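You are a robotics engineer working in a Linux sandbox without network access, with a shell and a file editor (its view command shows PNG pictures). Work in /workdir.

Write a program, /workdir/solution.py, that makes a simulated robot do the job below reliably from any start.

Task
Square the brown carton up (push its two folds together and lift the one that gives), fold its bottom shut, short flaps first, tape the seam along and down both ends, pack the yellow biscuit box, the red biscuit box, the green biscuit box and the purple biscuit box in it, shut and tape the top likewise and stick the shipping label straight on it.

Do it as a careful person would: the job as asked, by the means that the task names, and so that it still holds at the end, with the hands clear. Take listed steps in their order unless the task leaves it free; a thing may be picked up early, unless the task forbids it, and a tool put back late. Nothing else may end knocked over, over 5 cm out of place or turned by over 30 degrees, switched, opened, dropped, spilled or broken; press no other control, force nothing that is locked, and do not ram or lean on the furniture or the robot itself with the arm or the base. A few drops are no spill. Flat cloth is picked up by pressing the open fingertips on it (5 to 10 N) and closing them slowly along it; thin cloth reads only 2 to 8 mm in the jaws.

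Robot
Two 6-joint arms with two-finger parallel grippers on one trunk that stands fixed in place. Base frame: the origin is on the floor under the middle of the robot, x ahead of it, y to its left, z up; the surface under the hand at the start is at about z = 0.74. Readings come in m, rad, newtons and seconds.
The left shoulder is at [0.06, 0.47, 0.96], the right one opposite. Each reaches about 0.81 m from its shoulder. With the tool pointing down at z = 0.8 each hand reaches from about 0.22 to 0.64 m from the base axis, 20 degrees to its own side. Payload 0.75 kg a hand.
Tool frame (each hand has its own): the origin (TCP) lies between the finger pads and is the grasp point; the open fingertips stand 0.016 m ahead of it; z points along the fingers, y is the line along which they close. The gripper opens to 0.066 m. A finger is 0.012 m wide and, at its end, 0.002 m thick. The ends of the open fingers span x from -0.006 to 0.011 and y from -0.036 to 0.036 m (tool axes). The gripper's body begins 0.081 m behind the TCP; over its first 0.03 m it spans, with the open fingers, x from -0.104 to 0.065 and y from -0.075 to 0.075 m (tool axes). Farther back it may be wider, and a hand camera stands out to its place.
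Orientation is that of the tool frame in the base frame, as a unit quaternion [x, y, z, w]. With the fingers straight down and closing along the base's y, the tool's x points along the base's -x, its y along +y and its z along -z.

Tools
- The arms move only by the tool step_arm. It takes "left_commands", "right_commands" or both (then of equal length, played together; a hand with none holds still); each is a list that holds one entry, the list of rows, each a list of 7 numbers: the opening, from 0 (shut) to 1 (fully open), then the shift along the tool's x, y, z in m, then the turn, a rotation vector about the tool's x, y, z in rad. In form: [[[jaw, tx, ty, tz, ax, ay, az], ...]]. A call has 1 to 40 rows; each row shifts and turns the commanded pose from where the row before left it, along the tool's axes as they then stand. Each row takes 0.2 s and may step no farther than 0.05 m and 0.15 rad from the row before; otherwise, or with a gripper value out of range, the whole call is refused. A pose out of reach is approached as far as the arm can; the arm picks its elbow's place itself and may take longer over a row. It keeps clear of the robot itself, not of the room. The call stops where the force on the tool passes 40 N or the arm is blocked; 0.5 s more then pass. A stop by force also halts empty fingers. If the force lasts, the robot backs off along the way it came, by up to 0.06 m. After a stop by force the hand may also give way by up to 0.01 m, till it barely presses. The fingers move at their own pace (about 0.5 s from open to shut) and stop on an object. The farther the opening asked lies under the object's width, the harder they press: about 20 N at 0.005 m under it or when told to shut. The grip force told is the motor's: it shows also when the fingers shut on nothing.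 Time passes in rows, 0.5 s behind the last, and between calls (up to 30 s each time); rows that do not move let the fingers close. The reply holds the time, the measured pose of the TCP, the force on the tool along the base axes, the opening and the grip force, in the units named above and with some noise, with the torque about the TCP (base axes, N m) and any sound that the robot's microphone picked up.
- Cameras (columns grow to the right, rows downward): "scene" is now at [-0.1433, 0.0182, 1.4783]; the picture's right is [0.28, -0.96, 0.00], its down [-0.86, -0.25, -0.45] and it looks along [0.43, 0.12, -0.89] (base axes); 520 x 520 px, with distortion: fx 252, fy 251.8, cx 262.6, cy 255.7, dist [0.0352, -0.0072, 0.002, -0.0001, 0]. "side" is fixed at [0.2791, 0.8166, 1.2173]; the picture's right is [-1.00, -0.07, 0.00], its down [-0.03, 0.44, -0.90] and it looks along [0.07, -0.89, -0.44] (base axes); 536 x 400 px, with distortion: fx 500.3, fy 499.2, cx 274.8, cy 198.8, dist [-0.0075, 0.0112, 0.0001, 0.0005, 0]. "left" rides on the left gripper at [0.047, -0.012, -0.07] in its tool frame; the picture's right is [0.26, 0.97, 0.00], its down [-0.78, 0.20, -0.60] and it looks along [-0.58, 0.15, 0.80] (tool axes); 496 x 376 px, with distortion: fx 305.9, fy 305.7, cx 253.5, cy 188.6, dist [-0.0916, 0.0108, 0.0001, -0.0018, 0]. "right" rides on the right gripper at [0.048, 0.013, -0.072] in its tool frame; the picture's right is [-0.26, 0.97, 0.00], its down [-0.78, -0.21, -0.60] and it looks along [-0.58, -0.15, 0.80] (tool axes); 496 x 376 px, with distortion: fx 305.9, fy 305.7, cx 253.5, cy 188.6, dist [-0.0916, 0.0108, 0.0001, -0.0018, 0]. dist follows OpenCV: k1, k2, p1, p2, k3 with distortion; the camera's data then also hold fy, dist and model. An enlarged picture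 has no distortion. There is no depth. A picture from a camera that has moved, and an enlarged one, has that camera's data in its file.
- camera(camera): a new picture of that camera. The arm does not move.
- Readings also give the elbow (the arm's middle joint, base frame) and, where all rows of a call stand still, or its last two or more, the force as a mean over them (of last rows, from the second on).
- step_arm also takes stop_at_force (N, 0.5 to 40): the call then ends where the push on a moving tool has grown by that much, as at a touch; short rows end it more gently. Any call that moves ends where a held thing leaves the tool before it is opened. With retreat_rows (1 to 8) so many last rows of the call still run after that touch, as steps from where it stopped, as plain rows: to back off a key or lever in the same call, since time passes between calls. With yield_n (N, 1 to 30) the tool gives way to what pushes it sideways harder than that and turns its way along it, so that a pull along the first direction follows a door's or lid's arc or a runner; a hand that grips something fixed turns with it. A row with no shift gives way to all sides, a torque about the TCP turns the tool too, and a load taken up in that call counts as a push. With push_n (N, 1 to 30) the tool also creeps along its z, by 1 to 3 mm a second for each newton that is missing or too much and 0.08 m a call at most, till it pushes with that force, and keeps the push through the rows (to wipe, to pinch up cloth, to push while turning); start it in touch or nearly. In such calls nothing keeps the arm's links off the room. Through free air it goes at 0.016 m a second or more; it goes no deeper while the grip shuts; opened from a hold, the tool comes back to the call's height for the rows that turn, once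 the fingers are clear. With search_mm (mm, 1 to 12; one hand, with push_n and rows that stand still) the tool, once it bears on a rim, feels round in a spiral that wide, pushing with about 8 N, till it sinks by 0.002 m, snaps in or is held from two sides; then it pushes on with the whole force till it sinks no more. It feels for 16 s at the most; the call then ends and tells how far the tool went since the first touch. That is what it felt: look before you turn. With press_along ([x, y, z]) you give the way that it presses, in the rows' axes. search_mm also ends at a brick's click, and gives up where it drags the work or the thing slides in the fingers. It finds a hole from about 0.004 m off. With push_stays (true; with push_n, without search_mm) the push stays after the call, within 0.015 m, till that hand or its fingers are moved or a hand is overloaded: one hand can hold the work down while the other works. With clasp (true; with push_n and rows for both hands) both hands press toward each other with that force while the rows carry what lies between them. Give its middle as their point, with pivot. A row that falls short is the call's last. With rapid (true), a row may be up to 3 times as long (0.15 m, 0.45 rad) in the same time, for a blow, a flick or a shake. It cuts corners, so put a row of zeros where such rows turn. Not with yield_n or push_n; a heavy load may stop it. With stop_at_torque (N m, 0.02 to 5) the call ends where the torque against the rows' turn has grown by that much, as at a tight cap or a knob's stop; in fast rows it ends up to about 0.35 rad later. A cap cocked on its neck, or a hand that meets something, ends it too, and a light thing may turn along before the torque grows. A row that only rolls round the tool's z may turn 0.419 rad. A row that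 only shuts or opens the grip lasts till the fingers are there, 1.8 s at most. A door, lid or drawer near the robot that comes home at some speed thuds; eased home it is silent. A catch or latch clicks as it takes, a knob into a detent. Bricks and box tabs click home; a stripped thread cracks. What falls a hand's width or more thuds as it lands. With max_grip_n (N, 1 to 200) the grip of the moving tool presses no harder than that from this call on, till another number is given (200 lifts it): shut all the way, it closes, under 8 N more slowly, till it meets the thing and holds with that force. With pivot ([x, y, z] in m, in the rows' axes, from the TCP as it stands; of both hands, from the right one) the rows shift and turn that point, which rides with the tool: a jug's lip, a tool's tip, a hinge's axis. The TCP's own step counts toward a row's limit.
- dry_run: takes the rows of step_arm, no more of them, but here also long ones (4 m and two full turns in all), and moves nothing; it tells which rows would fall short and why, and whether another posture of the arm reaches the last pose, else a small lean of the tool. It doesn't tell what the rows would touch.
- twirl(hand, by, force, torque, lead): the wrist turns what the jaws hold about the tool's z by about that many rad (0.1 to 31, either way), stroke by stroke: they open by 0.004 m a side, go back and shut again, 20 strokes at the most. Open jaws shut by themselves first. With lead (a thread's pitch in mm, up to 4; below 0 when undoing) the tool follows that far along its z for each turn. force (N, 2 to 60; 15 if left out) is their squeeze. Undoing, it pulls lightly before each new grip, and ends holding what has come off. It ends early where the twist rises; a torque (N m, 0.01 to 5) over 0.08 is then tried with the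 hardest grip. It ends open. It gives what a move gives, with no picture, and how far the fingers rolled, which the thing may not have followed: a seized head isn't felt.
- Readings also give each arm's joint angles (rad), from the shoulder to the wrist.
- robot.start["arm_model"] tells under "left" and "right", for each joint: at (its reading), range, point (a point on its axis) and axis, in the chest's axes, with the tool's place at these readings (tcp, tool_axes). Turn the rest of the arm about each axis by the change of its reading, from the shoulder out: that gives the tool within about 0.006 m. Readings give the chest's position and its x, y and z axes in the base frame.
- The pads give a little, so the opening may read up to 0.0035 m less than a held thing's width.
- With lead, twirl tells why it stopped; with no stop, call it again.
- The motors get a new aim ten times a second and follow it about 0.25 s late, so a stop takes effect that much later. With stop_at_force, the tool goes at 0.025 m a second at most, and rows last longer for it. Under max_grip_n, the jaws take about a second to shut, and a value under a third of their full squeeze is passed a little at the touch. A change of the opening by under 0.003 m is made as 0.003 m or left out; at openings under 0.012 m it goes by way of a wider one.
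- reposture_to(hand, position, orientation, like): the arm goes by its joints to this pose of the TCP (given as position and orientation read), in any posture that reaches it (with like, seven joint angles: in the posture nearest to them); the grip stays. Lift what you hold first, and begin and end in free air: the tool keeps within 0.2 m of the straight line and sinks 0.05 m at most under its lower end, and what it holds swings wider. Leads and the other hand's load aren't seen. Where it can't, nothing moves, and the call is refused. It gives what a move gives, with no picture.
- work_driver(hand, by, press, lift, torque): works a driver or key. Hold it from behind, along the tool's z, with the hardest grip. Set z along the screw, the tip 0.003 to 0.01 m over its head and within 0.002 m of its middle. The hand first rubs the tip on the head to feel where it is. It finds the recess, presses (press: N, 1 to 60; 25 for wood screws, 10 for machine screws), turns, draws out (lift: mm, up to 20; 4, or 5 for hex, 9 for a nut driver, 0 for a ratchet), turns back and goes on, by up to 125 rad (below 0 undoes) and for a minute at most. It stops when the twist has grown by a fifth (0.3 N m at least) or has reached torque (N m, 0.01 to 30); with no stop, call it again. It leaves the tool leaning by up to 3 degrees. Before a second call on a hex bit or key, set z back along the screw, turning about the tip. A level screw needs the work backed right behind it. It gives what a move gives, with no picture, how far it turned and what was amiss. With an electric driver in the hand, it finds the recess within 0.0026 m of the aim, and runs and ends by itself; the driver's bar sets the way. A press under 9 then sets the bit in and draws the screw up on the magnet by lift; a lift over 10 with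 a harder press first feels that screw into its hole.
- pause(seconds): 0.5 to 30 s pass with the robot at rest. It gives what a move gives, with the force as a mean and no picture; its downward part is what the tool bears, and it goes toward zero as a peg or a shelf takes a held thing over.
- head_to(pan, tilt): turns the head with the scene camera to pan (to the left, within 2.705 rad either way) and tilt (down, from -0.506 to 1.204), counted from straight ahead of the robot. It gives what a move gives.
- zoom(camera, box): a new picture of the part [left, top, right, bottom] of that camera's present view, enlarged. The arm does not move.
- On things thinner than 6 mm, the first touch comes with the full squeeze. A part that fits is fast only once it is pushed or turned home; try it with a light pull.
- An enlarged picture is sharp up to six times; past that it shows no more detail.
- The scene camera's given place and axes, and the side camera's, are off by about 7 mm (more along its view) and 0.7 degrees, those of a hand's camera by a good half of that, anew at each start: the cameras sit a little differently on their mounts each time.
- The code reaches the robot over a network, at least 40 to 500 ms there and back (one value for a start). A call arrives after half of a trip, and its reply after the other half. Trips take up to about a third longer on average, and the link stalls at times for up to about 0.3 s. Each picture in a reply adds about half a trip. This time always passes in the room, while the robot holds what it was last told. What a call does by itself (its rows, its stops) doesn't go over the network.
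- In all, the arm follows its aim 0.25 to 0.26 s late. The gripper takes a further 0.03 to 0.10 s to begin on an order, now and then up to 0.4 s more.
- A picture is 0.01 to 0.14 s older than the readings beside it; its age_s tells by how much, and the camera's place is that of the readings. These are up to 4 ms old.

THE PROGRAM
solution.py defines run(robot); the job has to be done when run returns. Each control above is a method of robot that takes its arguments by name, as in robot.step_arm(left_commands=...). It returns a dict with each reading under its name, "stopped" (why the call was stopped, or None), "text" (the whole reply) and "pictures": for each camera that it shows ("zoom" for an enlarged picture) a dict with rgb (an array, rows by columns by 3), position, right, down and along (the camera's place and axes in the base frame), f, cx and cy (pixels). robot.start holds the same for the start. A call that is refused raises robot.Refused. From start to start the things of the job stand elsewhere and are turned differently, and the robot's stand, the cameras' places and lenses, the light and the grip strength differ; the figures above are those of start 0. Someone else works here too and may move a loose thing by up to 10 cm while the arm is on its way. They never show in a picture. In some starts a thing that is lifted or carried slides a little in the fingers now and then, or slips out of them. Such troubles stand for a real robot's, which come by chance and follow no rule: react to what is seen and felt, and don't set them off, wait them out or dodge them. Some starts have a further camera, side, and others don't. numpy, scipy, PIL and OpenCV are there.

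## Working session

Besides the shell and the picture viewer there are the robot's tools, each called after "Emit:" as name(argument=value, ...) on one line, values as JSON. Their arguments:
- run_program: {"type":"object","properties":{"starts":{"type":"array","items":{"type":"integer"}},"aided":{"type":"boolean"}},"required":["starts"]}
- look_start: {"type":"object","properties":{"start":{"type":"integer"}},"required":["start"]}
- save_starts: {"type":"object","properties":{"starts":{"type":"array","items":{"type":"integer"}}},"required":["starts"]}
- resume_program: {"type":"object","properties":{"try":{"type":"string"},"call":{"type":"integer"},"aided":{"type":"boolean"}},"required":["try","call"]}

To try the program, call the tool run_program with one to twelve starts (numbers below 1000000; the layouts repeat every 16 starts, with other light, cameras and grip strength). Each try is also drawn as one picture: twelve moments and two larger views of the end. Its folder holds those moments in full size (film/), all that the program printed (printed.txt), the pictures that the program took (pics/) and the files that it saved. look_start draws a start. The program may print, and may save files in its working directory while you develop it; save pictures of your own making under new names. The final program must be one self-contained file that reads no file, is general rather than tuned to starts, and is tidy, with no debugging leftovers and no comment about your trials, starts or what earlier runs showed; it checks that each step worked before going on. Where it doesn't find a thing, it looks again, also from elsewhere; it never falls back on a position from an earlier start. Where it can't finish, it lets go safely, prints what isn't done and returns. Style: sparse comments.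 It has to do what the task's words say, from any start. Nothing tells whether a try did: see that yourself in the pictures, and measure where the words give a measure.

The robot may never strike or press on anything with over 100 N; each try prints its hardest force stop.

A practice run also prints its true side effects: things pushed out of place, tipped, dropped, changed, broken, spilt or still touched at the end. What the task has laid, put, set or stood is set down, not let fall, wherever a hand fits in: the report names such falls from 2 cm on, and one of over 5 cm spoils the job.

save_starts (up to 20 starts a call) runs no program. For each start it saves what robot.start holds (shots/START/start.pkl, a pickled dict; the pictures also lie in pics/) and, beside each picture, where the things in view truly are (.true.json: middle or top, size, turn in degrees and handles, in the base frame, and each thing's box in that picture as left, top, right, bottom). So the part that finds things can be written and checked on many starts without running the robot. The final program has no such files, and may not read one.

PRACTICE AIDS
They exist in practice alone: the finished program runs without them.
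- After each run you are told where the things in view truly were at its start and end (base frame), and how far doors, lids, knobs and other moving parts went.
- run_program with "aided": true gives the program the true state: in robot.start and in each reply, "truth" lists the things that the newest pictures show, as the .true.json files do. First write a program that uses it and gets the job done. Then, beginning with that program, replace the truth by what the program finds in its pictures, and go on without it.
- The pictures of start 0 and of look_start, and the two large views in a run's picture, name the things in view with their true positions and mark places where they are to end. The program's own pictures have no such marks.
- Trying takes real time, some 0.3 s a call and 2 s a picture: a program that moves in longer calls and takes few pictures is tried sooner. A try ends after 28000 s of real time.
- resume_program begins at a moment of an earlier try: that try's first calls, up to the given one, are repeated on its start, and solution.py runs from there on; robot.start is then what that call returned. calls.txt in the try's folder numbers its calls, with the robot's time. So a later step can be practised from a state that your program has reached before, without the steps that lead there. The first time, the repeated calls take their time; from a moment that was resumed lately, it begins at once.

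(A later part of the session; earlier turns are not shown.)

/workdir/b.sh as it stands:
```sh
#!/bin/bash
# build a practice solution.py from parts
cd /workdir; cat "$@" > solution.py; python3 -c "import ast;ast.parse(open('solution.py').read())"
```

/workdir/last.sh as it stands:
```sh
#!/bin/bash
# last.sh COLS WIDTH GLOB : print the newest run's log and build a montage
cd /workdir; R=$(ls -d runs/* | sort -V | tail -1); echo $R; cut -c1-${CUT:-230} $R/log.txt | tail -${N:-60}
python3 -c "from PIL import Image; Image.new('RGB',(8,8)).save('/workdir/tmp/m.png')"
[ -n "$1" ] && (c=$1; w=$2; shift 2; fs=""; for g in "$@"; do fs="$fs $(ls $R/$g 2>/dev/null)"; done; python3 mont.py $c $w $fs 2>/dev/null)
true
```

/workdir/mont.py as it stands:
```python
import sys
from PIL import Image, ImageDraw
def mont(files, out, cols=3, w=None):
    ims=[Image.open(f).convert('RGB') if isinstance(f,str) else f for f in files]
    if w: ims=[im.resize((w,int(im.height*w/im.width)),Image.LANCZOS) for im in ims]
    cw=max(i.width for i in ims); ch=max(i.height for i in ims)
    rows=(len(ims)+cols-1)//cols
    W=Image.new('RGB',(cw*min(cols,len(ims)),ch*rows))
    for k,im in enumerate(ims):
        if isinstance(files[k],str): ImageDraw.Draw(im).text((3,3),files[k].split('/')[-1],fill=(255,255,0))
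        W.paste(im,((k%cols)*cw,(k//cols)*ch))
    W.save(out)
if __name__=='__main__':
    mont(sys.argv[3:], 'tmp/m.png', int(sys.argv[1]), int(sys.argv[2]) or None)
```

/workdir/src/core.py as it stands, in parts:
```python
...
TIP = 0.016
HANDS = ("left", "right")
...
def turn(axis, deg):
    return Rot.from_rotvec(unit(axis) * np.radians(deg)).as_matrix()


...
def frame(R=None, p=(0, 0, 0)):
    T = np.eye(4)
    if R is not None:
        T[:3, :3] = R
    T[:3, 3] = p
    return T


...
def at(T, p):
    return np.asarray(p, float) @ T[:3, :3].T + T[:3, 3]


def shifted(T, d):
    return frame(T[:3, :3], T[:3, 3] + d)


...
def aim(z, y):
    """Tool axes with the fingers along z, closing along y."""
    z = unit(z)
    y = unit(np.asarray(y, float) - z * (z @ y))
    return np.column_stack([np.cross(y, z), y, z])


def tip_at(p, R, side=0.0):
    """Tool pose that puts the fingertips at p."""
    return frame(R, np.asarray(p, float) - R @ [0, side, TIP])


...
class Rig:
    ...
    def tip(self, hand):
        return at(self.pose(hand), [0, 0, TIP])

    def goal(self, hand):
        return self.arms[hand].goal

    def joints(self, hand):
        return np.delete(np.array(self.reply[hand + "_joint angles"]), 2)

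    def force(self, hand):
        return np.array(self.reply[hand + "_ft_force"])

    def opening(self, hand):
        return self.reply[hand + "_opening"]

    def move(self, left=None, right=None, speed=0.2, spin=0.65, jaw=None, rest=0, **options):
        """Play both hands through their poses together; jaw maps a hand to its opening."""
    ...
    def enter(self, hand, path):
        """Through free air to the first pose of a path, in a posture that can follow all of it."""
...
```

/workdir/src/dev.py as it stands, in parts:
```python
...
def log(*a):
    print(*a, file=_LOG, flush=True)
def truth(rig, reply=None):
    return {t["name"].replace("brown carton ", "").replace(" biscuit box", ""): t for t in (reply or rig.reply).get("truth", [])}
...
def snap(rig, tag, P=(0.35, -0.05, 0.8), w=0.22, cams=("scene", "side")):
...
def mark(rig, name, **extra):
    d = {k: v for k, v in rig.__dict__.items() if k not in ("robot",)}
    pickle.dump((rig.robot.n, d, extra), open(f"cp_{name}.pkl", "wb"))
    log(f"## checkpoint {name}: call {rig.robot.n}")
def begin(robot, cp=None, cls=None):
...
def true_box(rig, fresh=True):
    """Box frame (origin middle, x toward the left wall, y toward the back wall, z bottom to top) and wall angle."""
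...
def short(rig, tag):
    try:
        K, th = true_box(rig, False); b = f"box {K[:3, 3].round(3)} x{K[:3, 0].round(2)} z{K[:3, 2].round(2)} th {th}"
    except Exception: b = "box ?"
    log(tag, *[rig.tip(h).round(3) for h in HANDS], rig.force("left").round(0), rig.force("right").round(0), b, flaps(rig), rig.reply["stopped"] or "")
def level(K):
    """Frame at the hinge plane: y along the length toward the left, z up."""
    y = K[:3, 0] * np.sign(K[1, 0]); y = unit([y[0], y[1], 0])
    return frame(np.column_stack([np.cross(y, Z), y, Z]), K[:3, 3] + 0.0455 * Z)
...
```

```bash
cd /workdir; ./last.sh 4 400 's*side.png' 's*scene.png'
```

```text
runs/033_start3
0 [0.313 0.078 1.02 ] [ 0.315 -0.141  1.023] [-1. -1. -4.] [ 1.  1. -5.] box [ 0.317 -0.035  0.854] x[-0.06  1.    0.  ] z[ 0.  0. -1.] th 87.2 bb=-2 fb=-2 lb=70 rb=71 lt=1 rt=-0 
over [0.31  0.034 0.858] [ 0.317 -0.103  0.861] [  5. -11.  -0.] [ 5. 11. -0.] box [ 0.316 -0.035  0.854] x[-0.06  1.   -0.  ] z[-0. -0. -1.] th 86.9 bb=-2 fb=-2 lb=138 rb=143 lt=1 rt=-0 
rel [0.312 0.029 0.92 ] [ 0.318 -0.097  0.926] [ 1. -6. -3.] [-1.  2. -5.] box [ 0.316 -0.037  0.854] x[-0.06  1.   -0.  ] z[ 0. -0. -1.] th 87.1 bb=-1 fb=-1 lb=84 rb=88 lt=1 rt=-0 
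## checkpoint ready: call 110
0.06 [ 0.39  -0.03   0.944] [ 0.246 -0.037  0.946] [12. -9. -2.] [-6. -7. -2.] box [ 0.319 -0.037  0.854] x[-0.17  0.99 -0.  ] z[-0. -0. -1.] th 87.5 bb=8 fb=6 lb=85 rb=86 bt=1 ft=1 
0.045 [ 0.386 -0.025  0.946] [ 0.251 -0.033  0.943] [14. -8. -1.] [-11.  -7.   0.] box [ 0.321 -0.034  0.854] x[-0.16  0.99  0.  ] z[ 0.  0. -1.] th 87.8 bb=13 fb=11 lb=85 rb=86 bt=1 ft=0 
0.03 [ 0.364 -0.032  0.948] [ 0.269 -0.033  0.94 ] [ 9. -6.  2.] [-8. -6.  2.] box [ 0.356 -0.031  0.854] x[-0.18  0.98 -0.  ] z[-0. -0. -1.] th 87.6 bb=15 fb=1 lb=84 rb=87 bt=2 ft=-0 
0.018 [ 0.334 -0.039  0.932] [ 0.296 -0.034  0.937] [  8. -10.  -1.] [-4. -6.  0.] box [ 0.372 -0.027  0.854] x[-0.18  0.98  0.  ] z[-0.  0. -1.] th 87.6 bb=15 fb=1 lb=84 rb=87 ft=-0 lt=1 
```

View /workdir/tmp/m.png

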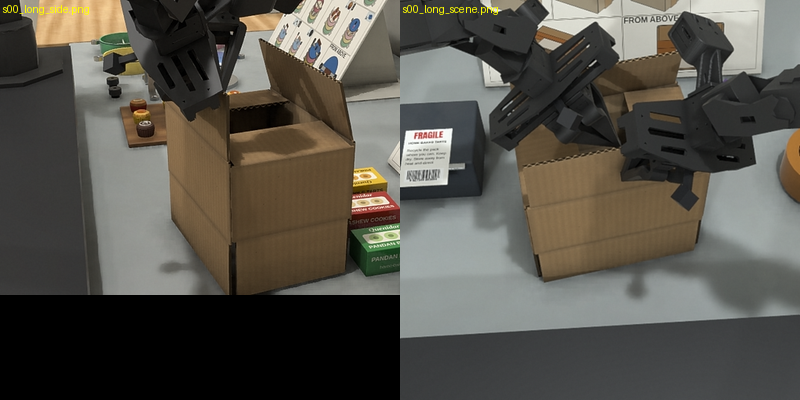

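```bash
cd /workdir
cat > src/exp.py <<'EOF'
def go(robot):
    rig, e = begin(robot, "033_start3/cp_ready.pkl")
    C = e["C"]
    def look(tag): true_box(rig); short(rig, tag)
    def lf(s, x, z):
        return C @ tip_at([s * x, 0, z], aim([-0.45 * s + 0.05, -s * 0.7, -1], Y))
    def both(s, push, brace):
        P = {s: [lf(s, *p) for p in push], -s: [lf(-s, *p) for p in brace]}
        rig.move(P[1], P[-1], speed=0.06, rest=1)
    for s in (-1, 1):
        both(s, [(0.09, 0.05)], [(0.09, -0.012)])
        for A in ((0, 10, 20), (30, 40), (50, 60, 70), (80, 90, 95)):
            a = np.radians(A); give = 0.018 * np.cos(a) * np.clip(np.array(A) / 15, 0.2, 1)
            both(s, list(zip(0.0715 - 0.048 * np.sin(a) - give, 0.002 + 0.048 * np.cos(a))), [(0.0715 - g, -0.012) for g in give]); look(A[-1])
        snap(rig, "long", P=(0.31, -0.03, 0.87))
        both(s, [(0.04, 0.04), (0.09, 0.055)], [(0.09, -0.012)]); look("rel")
        C = level(true_box(rig, False)[0])
    rig.move(shifted(rig.goal("left"), [0, 0.12, 0.07]), shifted(rig.goal("right"), [0, -0.12, 0.1]), rest=1); look("rel")
    snap(rig, "longrel", P=(0.31, -0.03, 0.87))
    mark(rig, "long")
EOF
./b.sh src/core.py src/dev.py src/exp.py
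```

```text
(no output)
```

Emit:
resume_program(try="runs/033_start3", call=110, aided=true)

```text
start 3: the program ran to its end; ended at 227 s after 30 calls; force stops 0; side effects: none; picture: runs/034_start3/film.png
truly, at the start (base frame, m): brown carton middle [0.33, 0.002, 0.742], turned -90.0 degrees; yellow biscuit box middle [0.529, 0.051, 0.756], turned -179.0 degrees; brown carton inside top [0.29, 0.002, 0.811], turned -90.0 degrees; red biscuit box middle [0.515, -0.021, 0.756], turned -1.0 degrees; green biscuit box middle [0.515, -0.105, 0.756], turned 1.0 degrees; purple biscuit box middle [0.541, -0.204, 0.756], turned 139.0 degrees; shipping label middle [0.433, 0.2, 0.815], turned -90.0 degrees; brown carton back wall middle [0.33, -0.132, 0.75], turned to 178.0 degrees (shut 90.0, open 0.0); brown carton right wall middle [0.33, -0.165, 0.744], turned to 2.0 degrees (shut 90.0, open 0.0); brown carton back bottom flap middle [0.25, -0.132, 0.75], turned to 0.0 degrees (shut 90.0, open 0.0); brown carton back top flap middle [0.41, -0.132, 0.75], turned to 0.0 degrees (shut 90.0, open 0.0); brown carton right bottom flap middle [0.254, -0.165, 0.744], turned to -0.0 degrees (shut 90.0, open 0.0); brown carton right top flap middle [0.406, -0.165, 0.744], turned to -0.0 degrees (shut 90.0, open 0.0); brown carton left bottom flap middle [0.254, 0.035, 0.748], turned to 0.0 degrees (shut 90.0, open 0.0); brown carton front bottom flap middle [0.25, 0.002, 0.742], turned to 0.0 degrees (shut 90.0, open 0.0); red tape gun middle [0.383, -0.327, 0.769], turned 0.0 degrees
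truly, at the end (base frame, m): brown carton middle [0.269, -0.036, 0.854], turned -75.0 degrees; yellow biscuit box middle [0.529, 0.051, 0.756], turned -179.0 degrees; brown carton inside top [0.336, -0.018, 0.894], turned -75.0 degrees; red biscuit box middle [0.515, -0.021, 0.756], turned -1.0 degrees; green biscuit box middle [0.515, -0.105, 0.756], turned 1.0 degrees; purple biscuit box middle [0.541, -0.204, 0.756], turned 139.0 degrees; shipping label middle [0.433, 0.2, 0.815], turned -90.0 degrees; brown carton front bottom flap middle [0.27, -0.036, 0.934], turned to 1.3 degrees (shut 90.0, open 0.0); brown carton back bottom flap middle [0.404, -0.006, 0.934], turned to 1.5 degrees (shut 90.0, open 0.0); brown carton right bottom flap middle [0.356, -0.086, 0.898], turned to 86.2 degrees (shut 90.0, open 0.0); brown carton right wall middle [0.364, -0.119, 0.854], turned to 87.2 degrees (shut 90.0, open 0.0); brown carton left bottom flap middle [0.318, 0.044, 0.899], turned to 84.3 degrees (shut 90.0, open 0.0); brown carton back wall middle [0.405, -0.006, 0.854], turned to 92.8 degrees (shut 90.0, open 0.0); brown carton left wall middle [0.31, 0.077, 0.854], turned to 87.2 degrees (shut 90.0, open 0.0); brown carton right top flap middle [0.364, -0.119, 0.778], turned to -0.0 degrees (shut 90.0, open 0.0); brown carton front top flap middle [0.27, -0.036, 0.774], turned to 0.8 degrees (shut 90.0, open 0.0)
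truly, parts that move: brown carton back wall turns from 90 (shut) to 0 (open) degrees: 178 at the start, 92.2 to 178 on the way, 92.8 at the end; brown carton right wall turns from 90 (shut) to 0 (open) degrees: 2 at the start, 2 to 87.8 on the way, 87.2 at the end; brown carton back bottom flap turns from 90 (shut) to 0 (open) degrees: 0 at the start, -1.5 to 12.4 on the way, 1.5 at the end; brown carton back top flap turns from 90 (shut) to 0 (open) degrees: 0 at the start, 0 to 3.2 on the way, 0.5 at the end; brown carton right bottom flap turns from 90 (shut) to 0 (open) degrees: -0 at the start, -0 to 143 on the way, 86.2 at the end; brown carton right top flap turns from 90 (shut) to 0 (open) degrees: -0 at the start, -0 to -0 on the way, -0 at the end; brown carton left bottom flap turns from 90 (shut) to 0 (open) degrees: 0 at the start, 0 to 139.7 on the way, 84.3 at the end; brown carton front bottom flap turns from 90 (shut) to 0 (open) degrees: 0 at the start, -1.5 to 10.9 on the way, 1.3 at the end
```

```bash
cd /workdir; ./last.sh 3 400 's*side.png' 's*scene.png'
```

```text
runs/034_start3
20 [ 0.397 -0.019  0.882] [ 0.254 -0.031  0.949] [20. -9. -4.] [-13.  -8.   3.] box [ 0.318 -0.046  0.864] x[-0.27  0.96 -0.  ] z[-0.16 -0.05 -0.99] th 87.8 bb=3 fb=10 lb=85 rb=86 bt=1 ft=1 
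40 [ 0.406 -0.013  0.883] [ 0.261 -0.029  0.94 ] [-1. 11. -2.] [-14.  -9.   3.] box [ 0.328 -0.037  0.861] x[-0.23  0.97  0.  ] z[-0.11 -0.03 -0.99] th 87.8 bb=4 fb=11 lb=85 rb=86 bt=2 ft=1 
70 [ 0.418 -0.01   0.884] [ 0.266 -0.029  0.916] [-1. 10. -1.] [-9. -1.  6.] box [ 0.34  -0.031  0.859] x[-0.21  0.98 -0.  ] z[-0.07 -0.01 -1.  ] th 87.3 bb=4 fb=2 lb=84 rb=86 bt=3 ft=1 the left hand fell short
95 [ 0.426 -0.012  0.884] [ 0.273 -0.029  0.903] [10.  9. -1.] [-17.  -3.  14.] box [ 0.35  -0.031  0.854] x[-0.17  0.99  0.  ] z[-0.  0. -1.] th 87.3 bb=3 fb=2 lb=84 rb=86 bt=1 ft=-0 the left hand fell short
rel [ 0.426 -0.014  0.884] [ 0.274 -0.038  0.908] [ 6. -4.  1.] [ 0. -2.  3.] box [ 0.35  -0.035  0.856] x[-0.2   0.98  0.  ] z[-0.02 -0.   -1.  ] th 87.2 bb=2 fb=1 lb=84 rb=86 bt=0 ft=1 stopped in row 4 (left hand): the arm was b
20 [ 0.413 -0.011  0.951] [ 0.282 -0.045  0.883] [16. -6.  2.] [-11. -10.   3.] box [ 0.354 -0.012  0.864] x[-0.39  0.92 -0.  ] z[ 0.16  0.07 -0.99] th 87.5 bb=11 fb=2 lb=84 rb=86 ft=0 rt=-0 
40 [ 0.41  -0.01   0.945] [ 0.279 -0.046  0.882] [15. -5.  3.] [-1.  3. -2.] box [ 0.352 -0.013  0.865] x[-0.39  0.92 -0.  ] z[ 0.17  0.07 -0.98] th 87.6 bb=12 fb=4 lb=84 rb=86 ft=0 rt=-0 
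70 [ 0.409 -0.008  0.925] [ 0.271 -0.048  0.88 ] [9. 4. 6.] [-3.  1. -3.] box [ 0.344 -0.015  0.865] x[-0.39  0.92 -0.  ] z[ 0.2   0.08 -0.98] th 87.5 bb=6 fb=6 lb=84 rb=86 bt=0 ft=5 the left hand fell short
95 [ 0.406 -0.007  0.9  ] [ 0.259 -0.048  0.883] [ 5. -4. -2.] [-4. -6.  1.] box [ 0.331 -0.018  0.858] x[-0.34  0.94 -0.  ] z[ 0.06  0.02 -1.  ] th 87.2 bb=2 fb=1 lb=84 rb=86 bt=0 ft=2 stopped in row 6 (left hand): the arm was bl
rel [ 0.437 -0.014  0.96 ] [ 0.259 -0.052  0.888] [-13.  11.  -4.] [ 4.  5. -2.] box [ 0.337 -0.021  0.854] x[-0.26  0.96  0.  ] z[-0. -0. -1.] th 87.2 bb=2 fb=1 lb=84 rb=86 ft=1 rt=-0 
rel [0.438 0.107 1.03 ] [ 0.26  -0.175  0.988] [10. -7.  2.] [2. 7. 2.] box [ 0.337 -0.021  0.854] x[-0.26  0.96  0.  ] z[-0. -0. -1.] th 87.2 bb=2 fb=1 lb=84 rb=86 ft=1 rt=-0 
## checkpoint long: call 140
```

View /workdir/tmp/m.png

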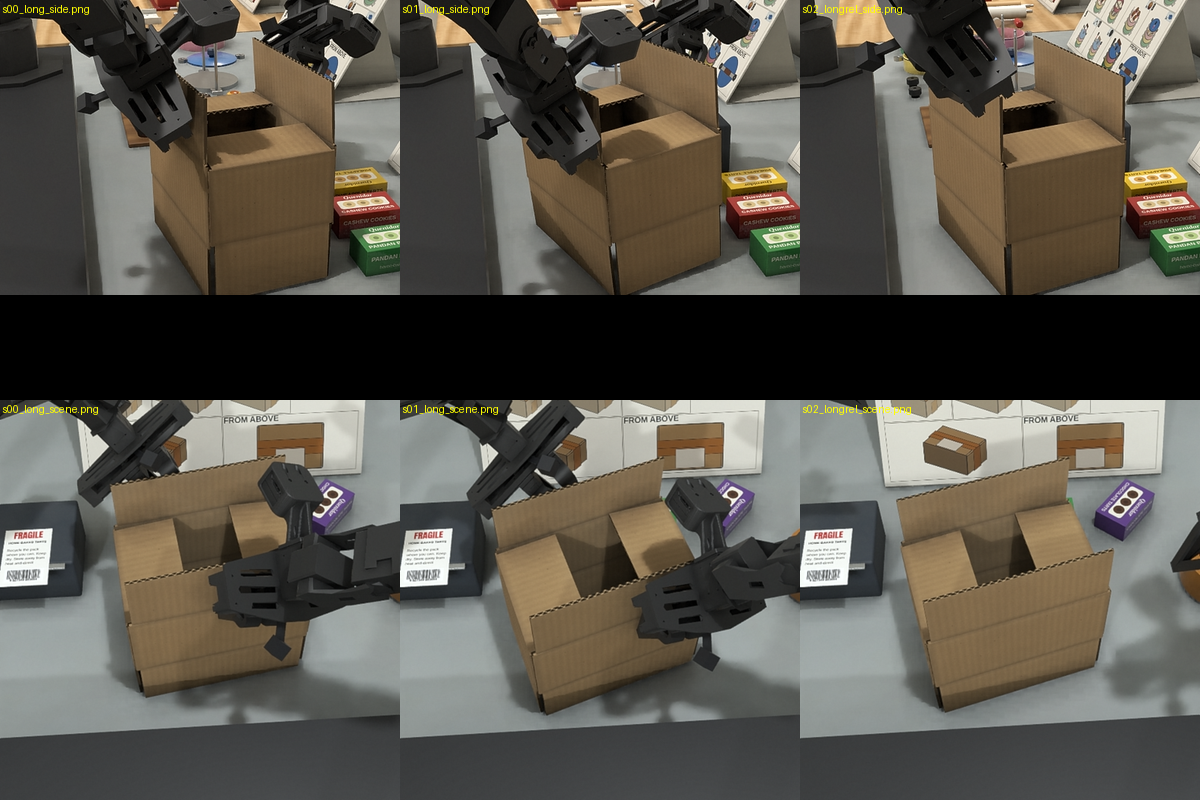

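```bash
cd /workdir
cat > src/exp.py <<'EOF'
def go(robot):
    rig, e = begin(robot, "024_start3/cp_stood.pkl")
    K, th = true_box(rig); short(rig, "0")
    C = level(K)
    rig.move(*[tip_at(rig.tip(h) + [-0.01, 0, 0.05], aim(-Z, Y)) for h in HANDS])
    rig.move(jaw={"left": 0, "right": 0})
    def sf(s, y, z=0.05):
        return C @ tip_at([0, s * y, z], aim([0, -s * 0.6, -1], Y))
    def look(tag):
        K, th = true_box(rig)
        log(tag, *[(1000 * (rig.tip(h) - at(rig.goal(h), [0, 0, TIP]))).round(0) for h in HANDS], rig.force("left").round(0), rig.force("right").round(0), K[:3, 3].round(3), th, *[f"{k[:7]}={v['now']}" for k, v in sorted(truth(rig).items()) if "bottom flap" in k])
    rig.move([sf(1, 0.13, 0.1), sf(1, 0.13)], [sf(-1, 0.13, 0.1), sf(-1, 0.13)])
    for y in (0.115, 0.10, 0.095, 0.09, 0.085, 0.08, 0.075, 0.07, 0.065, 0.06, 0.09, 0.075, 0.06):
        rig.move(sf(1, y), sf(-1, y), speed=0.05, rest=2); look(y)
EOF
./b.sh src/core.py src/dev.py src/exp.py
```

```text
(no output)
```

Emit:
resume_program(try="runs/024_start3", call=71, aided=true)

```text
start 3: the program ran to its end; ended at 112 s after 30 calls; force stops 0; side effects: parcel left bottom is still touched; parcel right bottom is still touched; picture: runs/035_start3/film.png
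truly, at the start (base frame, m): brown carton middle [0.33, 0.002, 0.742], turned -90.0 degrees; yellow biscuit box middle [0.529, 0.051, 0.756], turned -179.0 degrees; brown carton inside top [0.29, 0.002, 0.811], turned -90.0 degrees; red biscuit box middle [0.515, -0.021, 0.756], turned -1.0 degrees; green biscuit box middle [0.515, -0.105, 0.756], turned 1.0 degrees; purple biscuit box middle [0.541, -0.204, 0.756], turned 139.0 degrees; shipping label middle [0.433, 0.2, 0.815], turned -90.0 degrees; brown carton back wall middle [0.33, -0.132, 0.75], turned to 178.0 degrees (shut 90.0, open 0.0); brown carton right wall middle [0.33, -0.165, 0.744], turned to 2.0 degrees (shut 90.0, open 0.0); brown carton back bottom flap middle [0.25, -0.132, 0.75], turned to 0.0 degrees (shut 90.0, open 0.0); brown carton back top flap middle [0.41, -0.132, 0.75], turned to 0.0 degrees (shut 90.0, open 0.0); brown carton right bottom flap middle [0.254, -0.165, 0.744], turned to -0.0 degrees (shut 90.0, open 0.0); brown carton right top flap middle [0.406, -0.165, 0.744], turned to -0.0 degrees (shut 90.0, open 0.0); brown carton left bottom flap middle [0.254, 0.035, 0.748], turned to 0.0 degrees (shut 90.0, open 0.0); brown carton front bottom flap middle [0.25, 0.002, 0.742], turned to 0.0 degrees (shut 90.0, open 0.0); red tape gun middle [0.383, -0.327, 0.769], turned 0.0 degrees
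truly, at the end (base frame, m): brown carton middle [0.25, -0.036, 0.854], turned -84.0 degrees; yellow biscuit box middle [0.529, 0.051, 0.756], turned -179.0 degrees; brown carton inside top [0.318, -0.029, 0.894], turned -84.0 degrees; red biscuit box middle [0.515, -0.021, 0.756], turned -1.0 degrees; green biscuit box middle [0.515, -0.105, 0.756], turned 1.0 degrees; purple biscuit box middle [0.541, -0.204, 0.756], turned 139.0 degrees; shipping label middle [0.433, 0.2, 0.815], turned -90.0 degrees; brown carton right bottom flap middle [0.328, -0.115, 0.923], turned to 36.4 degrees (shut 90.0, open 0.0); brown carton left bottom flap middle [0.309, 0.047, 0.924], turned to 35.5 degrees (shut 90.0, open 0.0); brown carton back bottom flap middle [0.388, -0.032, 0.934], turned to -0.0 degrees (shut 90.0, open 0.0); brown carton front bottom flap middle [0.25, -0.036, 0.934], turned to 0.2 degrees (shut 90.0, open 0.0); brown carton right wall middle [0.329, -0.135, 0.854], turned to 85.4 degrees (shut 90.0, open 0.0); brown carton left wall middle [0.309, 0.067, 0.854], turned to 85.4 degrees (shut 90.0, open 0.0); brown carton back wall middle [0.388, -0.032, 0.854], turned to 94.6 degrees (shut 90.0, open 0.0); brown carton right top flap middle [0.329, -0.135, 0.778], turned to -0.0 degrees (shut 90.0, open 0.0); brown carton left top flap middle [0.309, 0.067, 0.778], turned to 1.3 degrees (shut 90.0, open 0.0)
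truly, parts that move: brown carton back wall turns from 90 (shut) to 0 (open) degrees: 178 at the start, 93.5 to 178 on the way, 94.6 at the end; brown carton right wall turns from 90 (shut) to 0 (open) degrees: 2 at the start, 2 to 86.5 on the way, 85.4 at the end; brown carton back bottom flap turns from 90 (shut) to 0 (open) degrees: 0 at the start, -0.1 to 0 on the way, -0 at the end; brown carton back top flap turns from 90 (shut) to 0 (open) degrees: 0 at the start, 0 to 0 on the way, 0 at the end; brown carton right bottom flap turns from 90 (shut) to 0 (open) degrees: -0 at the start, -0.3 to 36.4 on the way, 36.4 at the end; brown carton right top flap turns from 90 (shut) to 0 (open) degrees: -0 at the start, -0 to -0 on the way, -0 at the end; brown carton left bottom flap turns from 90 (shut) to 0 (open) degrees: 0 at the start, -0.3 to 35.5 on the way, 35.5 at the end; brown carton front bottom flap turns from 90 (shut) to 0 (open) degrees: 0 at the start, 0 to 0.9 on the way, 0.2 at the end
```

```bash
cd /workdir; ./last.sh
```

```text
runs/035_start3
0 [0.331 0.071 0.945] [ 0.334 -0.134  0.944] [ 6. -5.  1.] [0. 0. 0.] box [ 0.316 -0.033  0.854] x[-0.05  1.    0.  ] z[-0.  0. -1.] th 86.5 bb=-0 fb=1 lb=-0 rb=-0 lt=1 rt=-0 
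0.115 [-0.  3. -2.] [-0. -0.  1.] [-4.  6. -1.] [-4. -6. -1.] [ 0.316 -0.033  0.854] 86.3 back bo=-0.1 front b=0.9 left bo=-0.3 right b=-0.3
0.1 [-2.  3. -3.] [ 1. -2.  1.] [-5.  7. -1.] [-5. -7. -1.] [ 0.316 -0.034  0.854] 86.0 back bo=-0.1 front b=0.9 left bo=3.0 right b=2.9
0.095 [-0.  4. -3.] [ 2. -3.  2.] [-5.  9.  0.] [-4. -8. -1.] [ 0.317 -0.033  0.854] 86.0 back bo=-0.0 front b=0.9 left bo=7.3 right b=6.7
0.09 [ 1.  6. -4.] [ 3. -5.  1.] [-4.  8. -1.] [-6. -9.  0.] [ 0.318 -0.033  0.854] 86.0 back bo=-0.0 front b=0.9 left bo=10.7 right b=9.8
0.085 [ 2.  7. -4.] [ 4. -6.  0.] [-5. 10. -0.] [-4. -9. -1.] [ 0.319 -0.034  0.854] 86.2 back bo=-0.0 front b=0.9 left bo=13.8 right b=13.5
0.08 [ 3.  7. -3.] [ 5. -7.  1.] [-5. 11.  0.] [ -4. -11.   0.] [ 0.319 -0.034  0.854] 86.2 back bo=-0.0 front b=0.9 left bo=18.0 right b=17.8
0.075 [ 4.  6. -3.] [ 4. -6.  1.] [-4. 11.  0.] [-5. -9.  1.] [ 0.319 -0.034  0.854] 86.2 back bo=-0.0 front b=0.9 left bo=23.4 right b=23.6
0.07 [ 4.  7. -4.] [ 4. -6. -0.] [-4. 10. -0.] [-5. -9. -0.] [ 0.319 -0.034  0.854] 86.2 back bo=-0.0 front b=0.9 left bo=27.5 right b=27.9
0.065 [ 3.  7. -6.] [ 4. -7. -1.] [-4. 12. -1.] [ -6. -11.  -2.] [ 0.319 -0.034  0.854] 86.2 back bo=-0.0 front b=0.9 left bo=31.6 right b=31.5
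0.06 [ 4.  7. -5.] [ 4. -7. -1.] [-4. 12. -1.] [ -5. -10.  -0.] [ 0.319 -0.034  0.854] 86.2 back bo=-0.0 front b=0.8 left bo=35.3 right b=35.6
0.09 [-2. -0. -1.] [-3. -1.  0.] [ 6. -8.  0.] [6. 7. 0.] [ 0.317 -0.034  0.854] 85.6 back bo=-0.0 front b=0.8 left bo=15.2 right b=15.3
0.075 [ 1.  4. -4.] [ 1. -4.  0.] [-5. 10. -0.] [-5. -8. -0.] [ 0.317 -0.034  0.854] 85.4 back bo=-0.0 front b=0.8 left bo=24.7 right b=25.5
0.06 [ 2.  6. -5.] [ 4. -6. -1.] [-5. 12. -1.] [ -5. -10.  -1.] [ 0.319 -0.034  0.854] 85.4 back bo=-0.0 front b=0.2 left bo=35.5 right b=36.4
```

```bash
cd /workdir
cat > src/exp.py <<'EOF'
def lpinch(C, s, a, back=0.0, r=0.045):
    """Hand s (1 left) on long flap s (1 back) at angle a."""
    R = aim([0, -s * np.cos(0.55), -np.sin(0.55)], X)
    R = R if R[2, 0] < 0 else R @ turn(Z, 180)
    return C @ frame(turn(Y, -s * a), [s * 0.067, 0, 0]) @ tip_at(np.array([s * 0.0015, s * 0.072, r]) - back * R[:, 2], R)
def go(robot):
    rig, e = begin(robot, "033_start3/cp_ready.pkl")
    C = e["C"]
    def look(tag): true_box(rig); short(rig, tag)
    rig.move(shifted(rig.goal("left"), [0.01, 0.04, 0.06]), shifted(rig.goal("right"), [-0.01, -0.04, 0.06]))
    rig.move(jaw={"left": 0.6, "right": 0.6})
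    for h, s in zip(HANDS, (1, -1)):
        rig.enter(h, [lpinch(C, s, 0, 0.07), lpinch(C, s, 0), lpinch(C, s, 35), lpinch(C, s, 70)]); log(rig.joints(h))
    rig.move(lpinch(C, 1, 0), lpinch(C, -1, 0), speed=0.08, rest=1)
    rig.move(jaw={"left": 0, "right": 0}, rest=2); look("pinched")
    mark(rig, "pinched", C=C)
    for A in ((10, 20), (30,), (40,), (50, 60), (68,)):
        rig.move([lpinch(C, 1, a, r=0.043) for a in A], [lpinch(C, -1, a, r=0.043) for a in A], spin=0.4, rest=1); look(f"{A[-1]} o={rig.opening('left')} {rig.opening('right')}")
    snap(rig, "long", P=(0.31, -0.03, 0.87))
    rig.move(jaw={"left": 0.1, "right": 0.1}, rest=1)
    rig.move(lpinch(C, 1, 55, 0.06), lpinch(C, -1, 55, 0.06), speed=0.06, rest=1); look("out")
    snap(rig, "out", P=(0.31, -0.03, 0.87))
    mark(rig, "out", C=C)
EOF
./b.sh src/core.py src/dev.py src/exp.py
```

```text
(no output)
```

Emit:
resume_program(try="runs/033_start3", call=110, aided=true)

```text
start 3: the program ran to its end; ended at 229 s after 24 calls; force stops 0; side effects: parcel back bottom is still touched; picture: runs/036_start3/film.png
truly, at the start (base frame, m): brown carton middle [0.33, 0.002, 0.742], turned -90.0 degrees; yellow biscuit box middle [0.529, 0.051, 0.756], turned -179.0 degrees; brown carton inside top [0.29, 0.002, 0.811], turned -90.0 degrees; red biscuit box middle [0.515, -0.021, 0.756], turned -1.0 degrees; green biscuit box middle [0.515, -0.105, 0.756], turned 1.0 degrees; purple biscuit box middle [0.541, -0.204, 0.756], turned 139.0 degrees; shipping label middle [0.433, 0.2, 0.815], turned -90.0 degrees; brown carton back wall middle [0.33, -0.132, 0.75], turned to 178.0 degrees (shut 90.0, open 0.0); brown carton right wall middle [0.33, -0.165, 0.744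], turned to 2.0 degrees (shut 90.0, open 0.0); brown carton back bottom flap middle [0.25, -0.132, 0.75], turned to 0.0 degrees (shut 90.0, open 0.0); brown carton back top flap middle [0.41, -0.132, 0.75], turned to 0.0 degrees (shut 90.0, open 0.0); brown carton right bottom flap middle [0.254, -0.165, 0.744], turned to -0.0 degrees (shut 90.0, open 0.0); brown carton right top flap middle [0.406, -0.165, 0.744], turned to -0.0 degrees (shut 90.0, open 0.0); brown carton left bottom flap middle [0.254, 0.035, 0.748], turned to 0.0 degrees (shut 90.0, open 0.0); brown carton front bottom flap middle [0.25, 0.002, 0.742], turned to 0.0 degrees (shut 90.0, open 0.0); red tape gun middle [0.383, -0.327, 0.769], turned 0.0 degrees
truly, at the end (base frame, m): brown carton middle [0.244, -0.011, 0.853], turned -73.0 degrees; yellow biscuit box middle [0.529, 0.051, 0.756], turned -179.0 degrees; brown carton inside top [0.306, 0.008, 0.901], turned -73.0 degrees; red biscuit box middle [0.515, -0.021, 0.756], turned -1.0 degrees; green biscuit box middle [0.515, -0.105, 0.756], turned 1.0 degrees; purple biscuit box middle [0.541, -0.204, 0.756], turned 139.0 degrees; shipping label middle [0.433, 0.2, 0.815], turned -90.0 degrees; brown carton left bottom flap middle [0.285, 0.071, 0.905], turned to 86.5 degrees (shut 90.0, open 0.0); brown carton back bottom flap middle [0.35, 0.018, 0.941], turned to 34.7 degrees (shut 90.0, open 0.0); brown carton left wall middle [0.281, 0.105, 0.862], turned to 88.4 degrees (shut 90.0, open 0.0); brown carton right wall middle [0.34, -0.09, 0.862], turned to 88.4 degrees (shut 90.0, open 0.0); brown carton right bottom flap middle [0.326, -0.058, 0.905], turned to 86.8 degrees (shut 90.0, open 0.0); brown carton front bottom flap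 middle [0.252, -0.008, 0.93], turned to 31.1 degrees (shut 90.0, open 0.0); brown carton back wall middle [0.377, 0.026, 0.87], turned to 91.6 degrees (shut 90.0, open 0.0); brown carton right top flap middle [0.349, -0.087, 0.786], turned to 0.0 degrees (shut 90.0, open 0.0); brown carton back top flap middle [0.386, 0.029, 0.79], turned to 0.5 degrees (shut 90.0, open 0.0)
truly, parts that move: brown carton back wall turns from 90 (shut) to 0 (open) degrees: 178 at the start, 90.9 to 178 on the way, 91.6 at the end; brown carton right wall turns from 90 (shut) to 0 (open) degrees: 2 at the start, 2 to 89.1 on the way, 88.4 at the end; brown carton back bottom flap turns from 90 (shut) to 0 (open) degrees: 0 at the start, -1.4 to 64.1 on the way, 34.7 at the end; brown carton back top flap turns from 90 (shut) to 0 (open) degrees: 0 at the start, 0 to 0.6 on the way, 0.5 at the end; brown carton right bottom flap turns from 90 (shut) to 0 (open) degrees: -0 at the start, -0 to 88.3 on the way, 86.8 at the end; brown carton right top flap turns from 90 (shut) to 0 (open) degrees: -0 at the start, -0 to -0 on the way, 0 at the end; brown carton left bottom flap turns from 90 (shut) to 0 (open) degrees: 0 at the start, 0 to 88.3 on the way, 86.5 at the end; brown carton front bottom flap turns from 90 (shut) to 0 (open) degrees: 0 at the start, -1.4 to 62.7 on the way, 31.1 at the end
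```

```bash
cd /workdir; ./last.sh 4 400 's*side.png' 's*scene.png'
```

```text
runs/036_start3
[ 0.555  0.134  1.983 -1.836 -0.81   1.318]
[ 0.506 -0.241  2.417  1.292  0.925 -1.955]
pinched [0.378 0.039 0.943] [ 0.249 -0.113  0.944] [-4.  4.  2.] [-5. -4.  1.] box [ 0.316 -0.037  0.854] x[-0.09  1.    0.  ] z[-0.  0. -1.] th 87.2 bb=-1 fb=1 lb=84 rb=86 lt=1 rt=-0 
## checkpoint pinched: call 117
20 o=0.0027 0.0027 [0.366 0.039 0.942] [ 0.261 -0.113  0.941] [ 8. -5. -1.] [-8. -4.  0.] box [ 0.318 -0.036  0.854] x[-0.08  1.    0.  ] z[-0.  0. -1.] th 88.2 bb=15 fb=16 lb=85 rb=86 lt=1 rt=-0 
30 o=0.0031 0.0027 [0.359 0.039 0.94 ] [ 0.269 -0.113  0.938] [ 6. -3. -0.] [-7. -4.  2.] box [ 0.319 -0.036  0.854] x[-0.07  1.    0.  ] z[-0.  0. -1.] th 88.7 bb=24 fb=26 lb=85 rb=86 lt=1 rt=-0 
40 o=0.0031 0.0027 [0.353 0.039 0.936] [ 0.277 -0.111  0.935] [1. 1. 6.] [-8. -2.  0.] box [ 0.321 -0.035  0.854] x[-0.07  1.   -0.  ] z[-0. -0. -1.] th 89.1 bb=35 fb=35 lb=86 rb=86 lt=1 rt=-0 
60 o=0.0027 0.0027 [0.341 0.035 0.924] [ 0.289 -0.11   0.924] [ 2. -1.  4.] [-7. -3.  1.] box [ 0.323 -0.035  0.855] x[-0.06  1.    0.  ] z[-0.01 -0.   -1.  ] th 88.6 bb=56 fb=55 lb=88 rb=88 lt=1 rt=-0 
68 o=0.0027 0.0027 [0.337 0.036 0.918] [ 0.291 -0.109  0.919] [1. 0. 5.] [-7. -3.  2.] box [ 0.323 -0.034  0.855] x[-0.06  1.   -0.  ] z[-0.01 -0.   -1.  ] th 88.8 bb=64 fb=63 lb=88 rb=88 lt=1 rt=-0 
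out [0.312 0.086 0.947] [ 0.316 -0.162  0.945] [ 2. -6. -4.] [ 6.  3. -2.] box [0.311 0.008 0.862] x[-0.29  0.96 -0.  ] z[ 0.12  0.04 -0.99] th 88.4 bb=35 fb=31 lb=86 rb=87 bt=0 rt=0 
## checkpoint out: call 134
```

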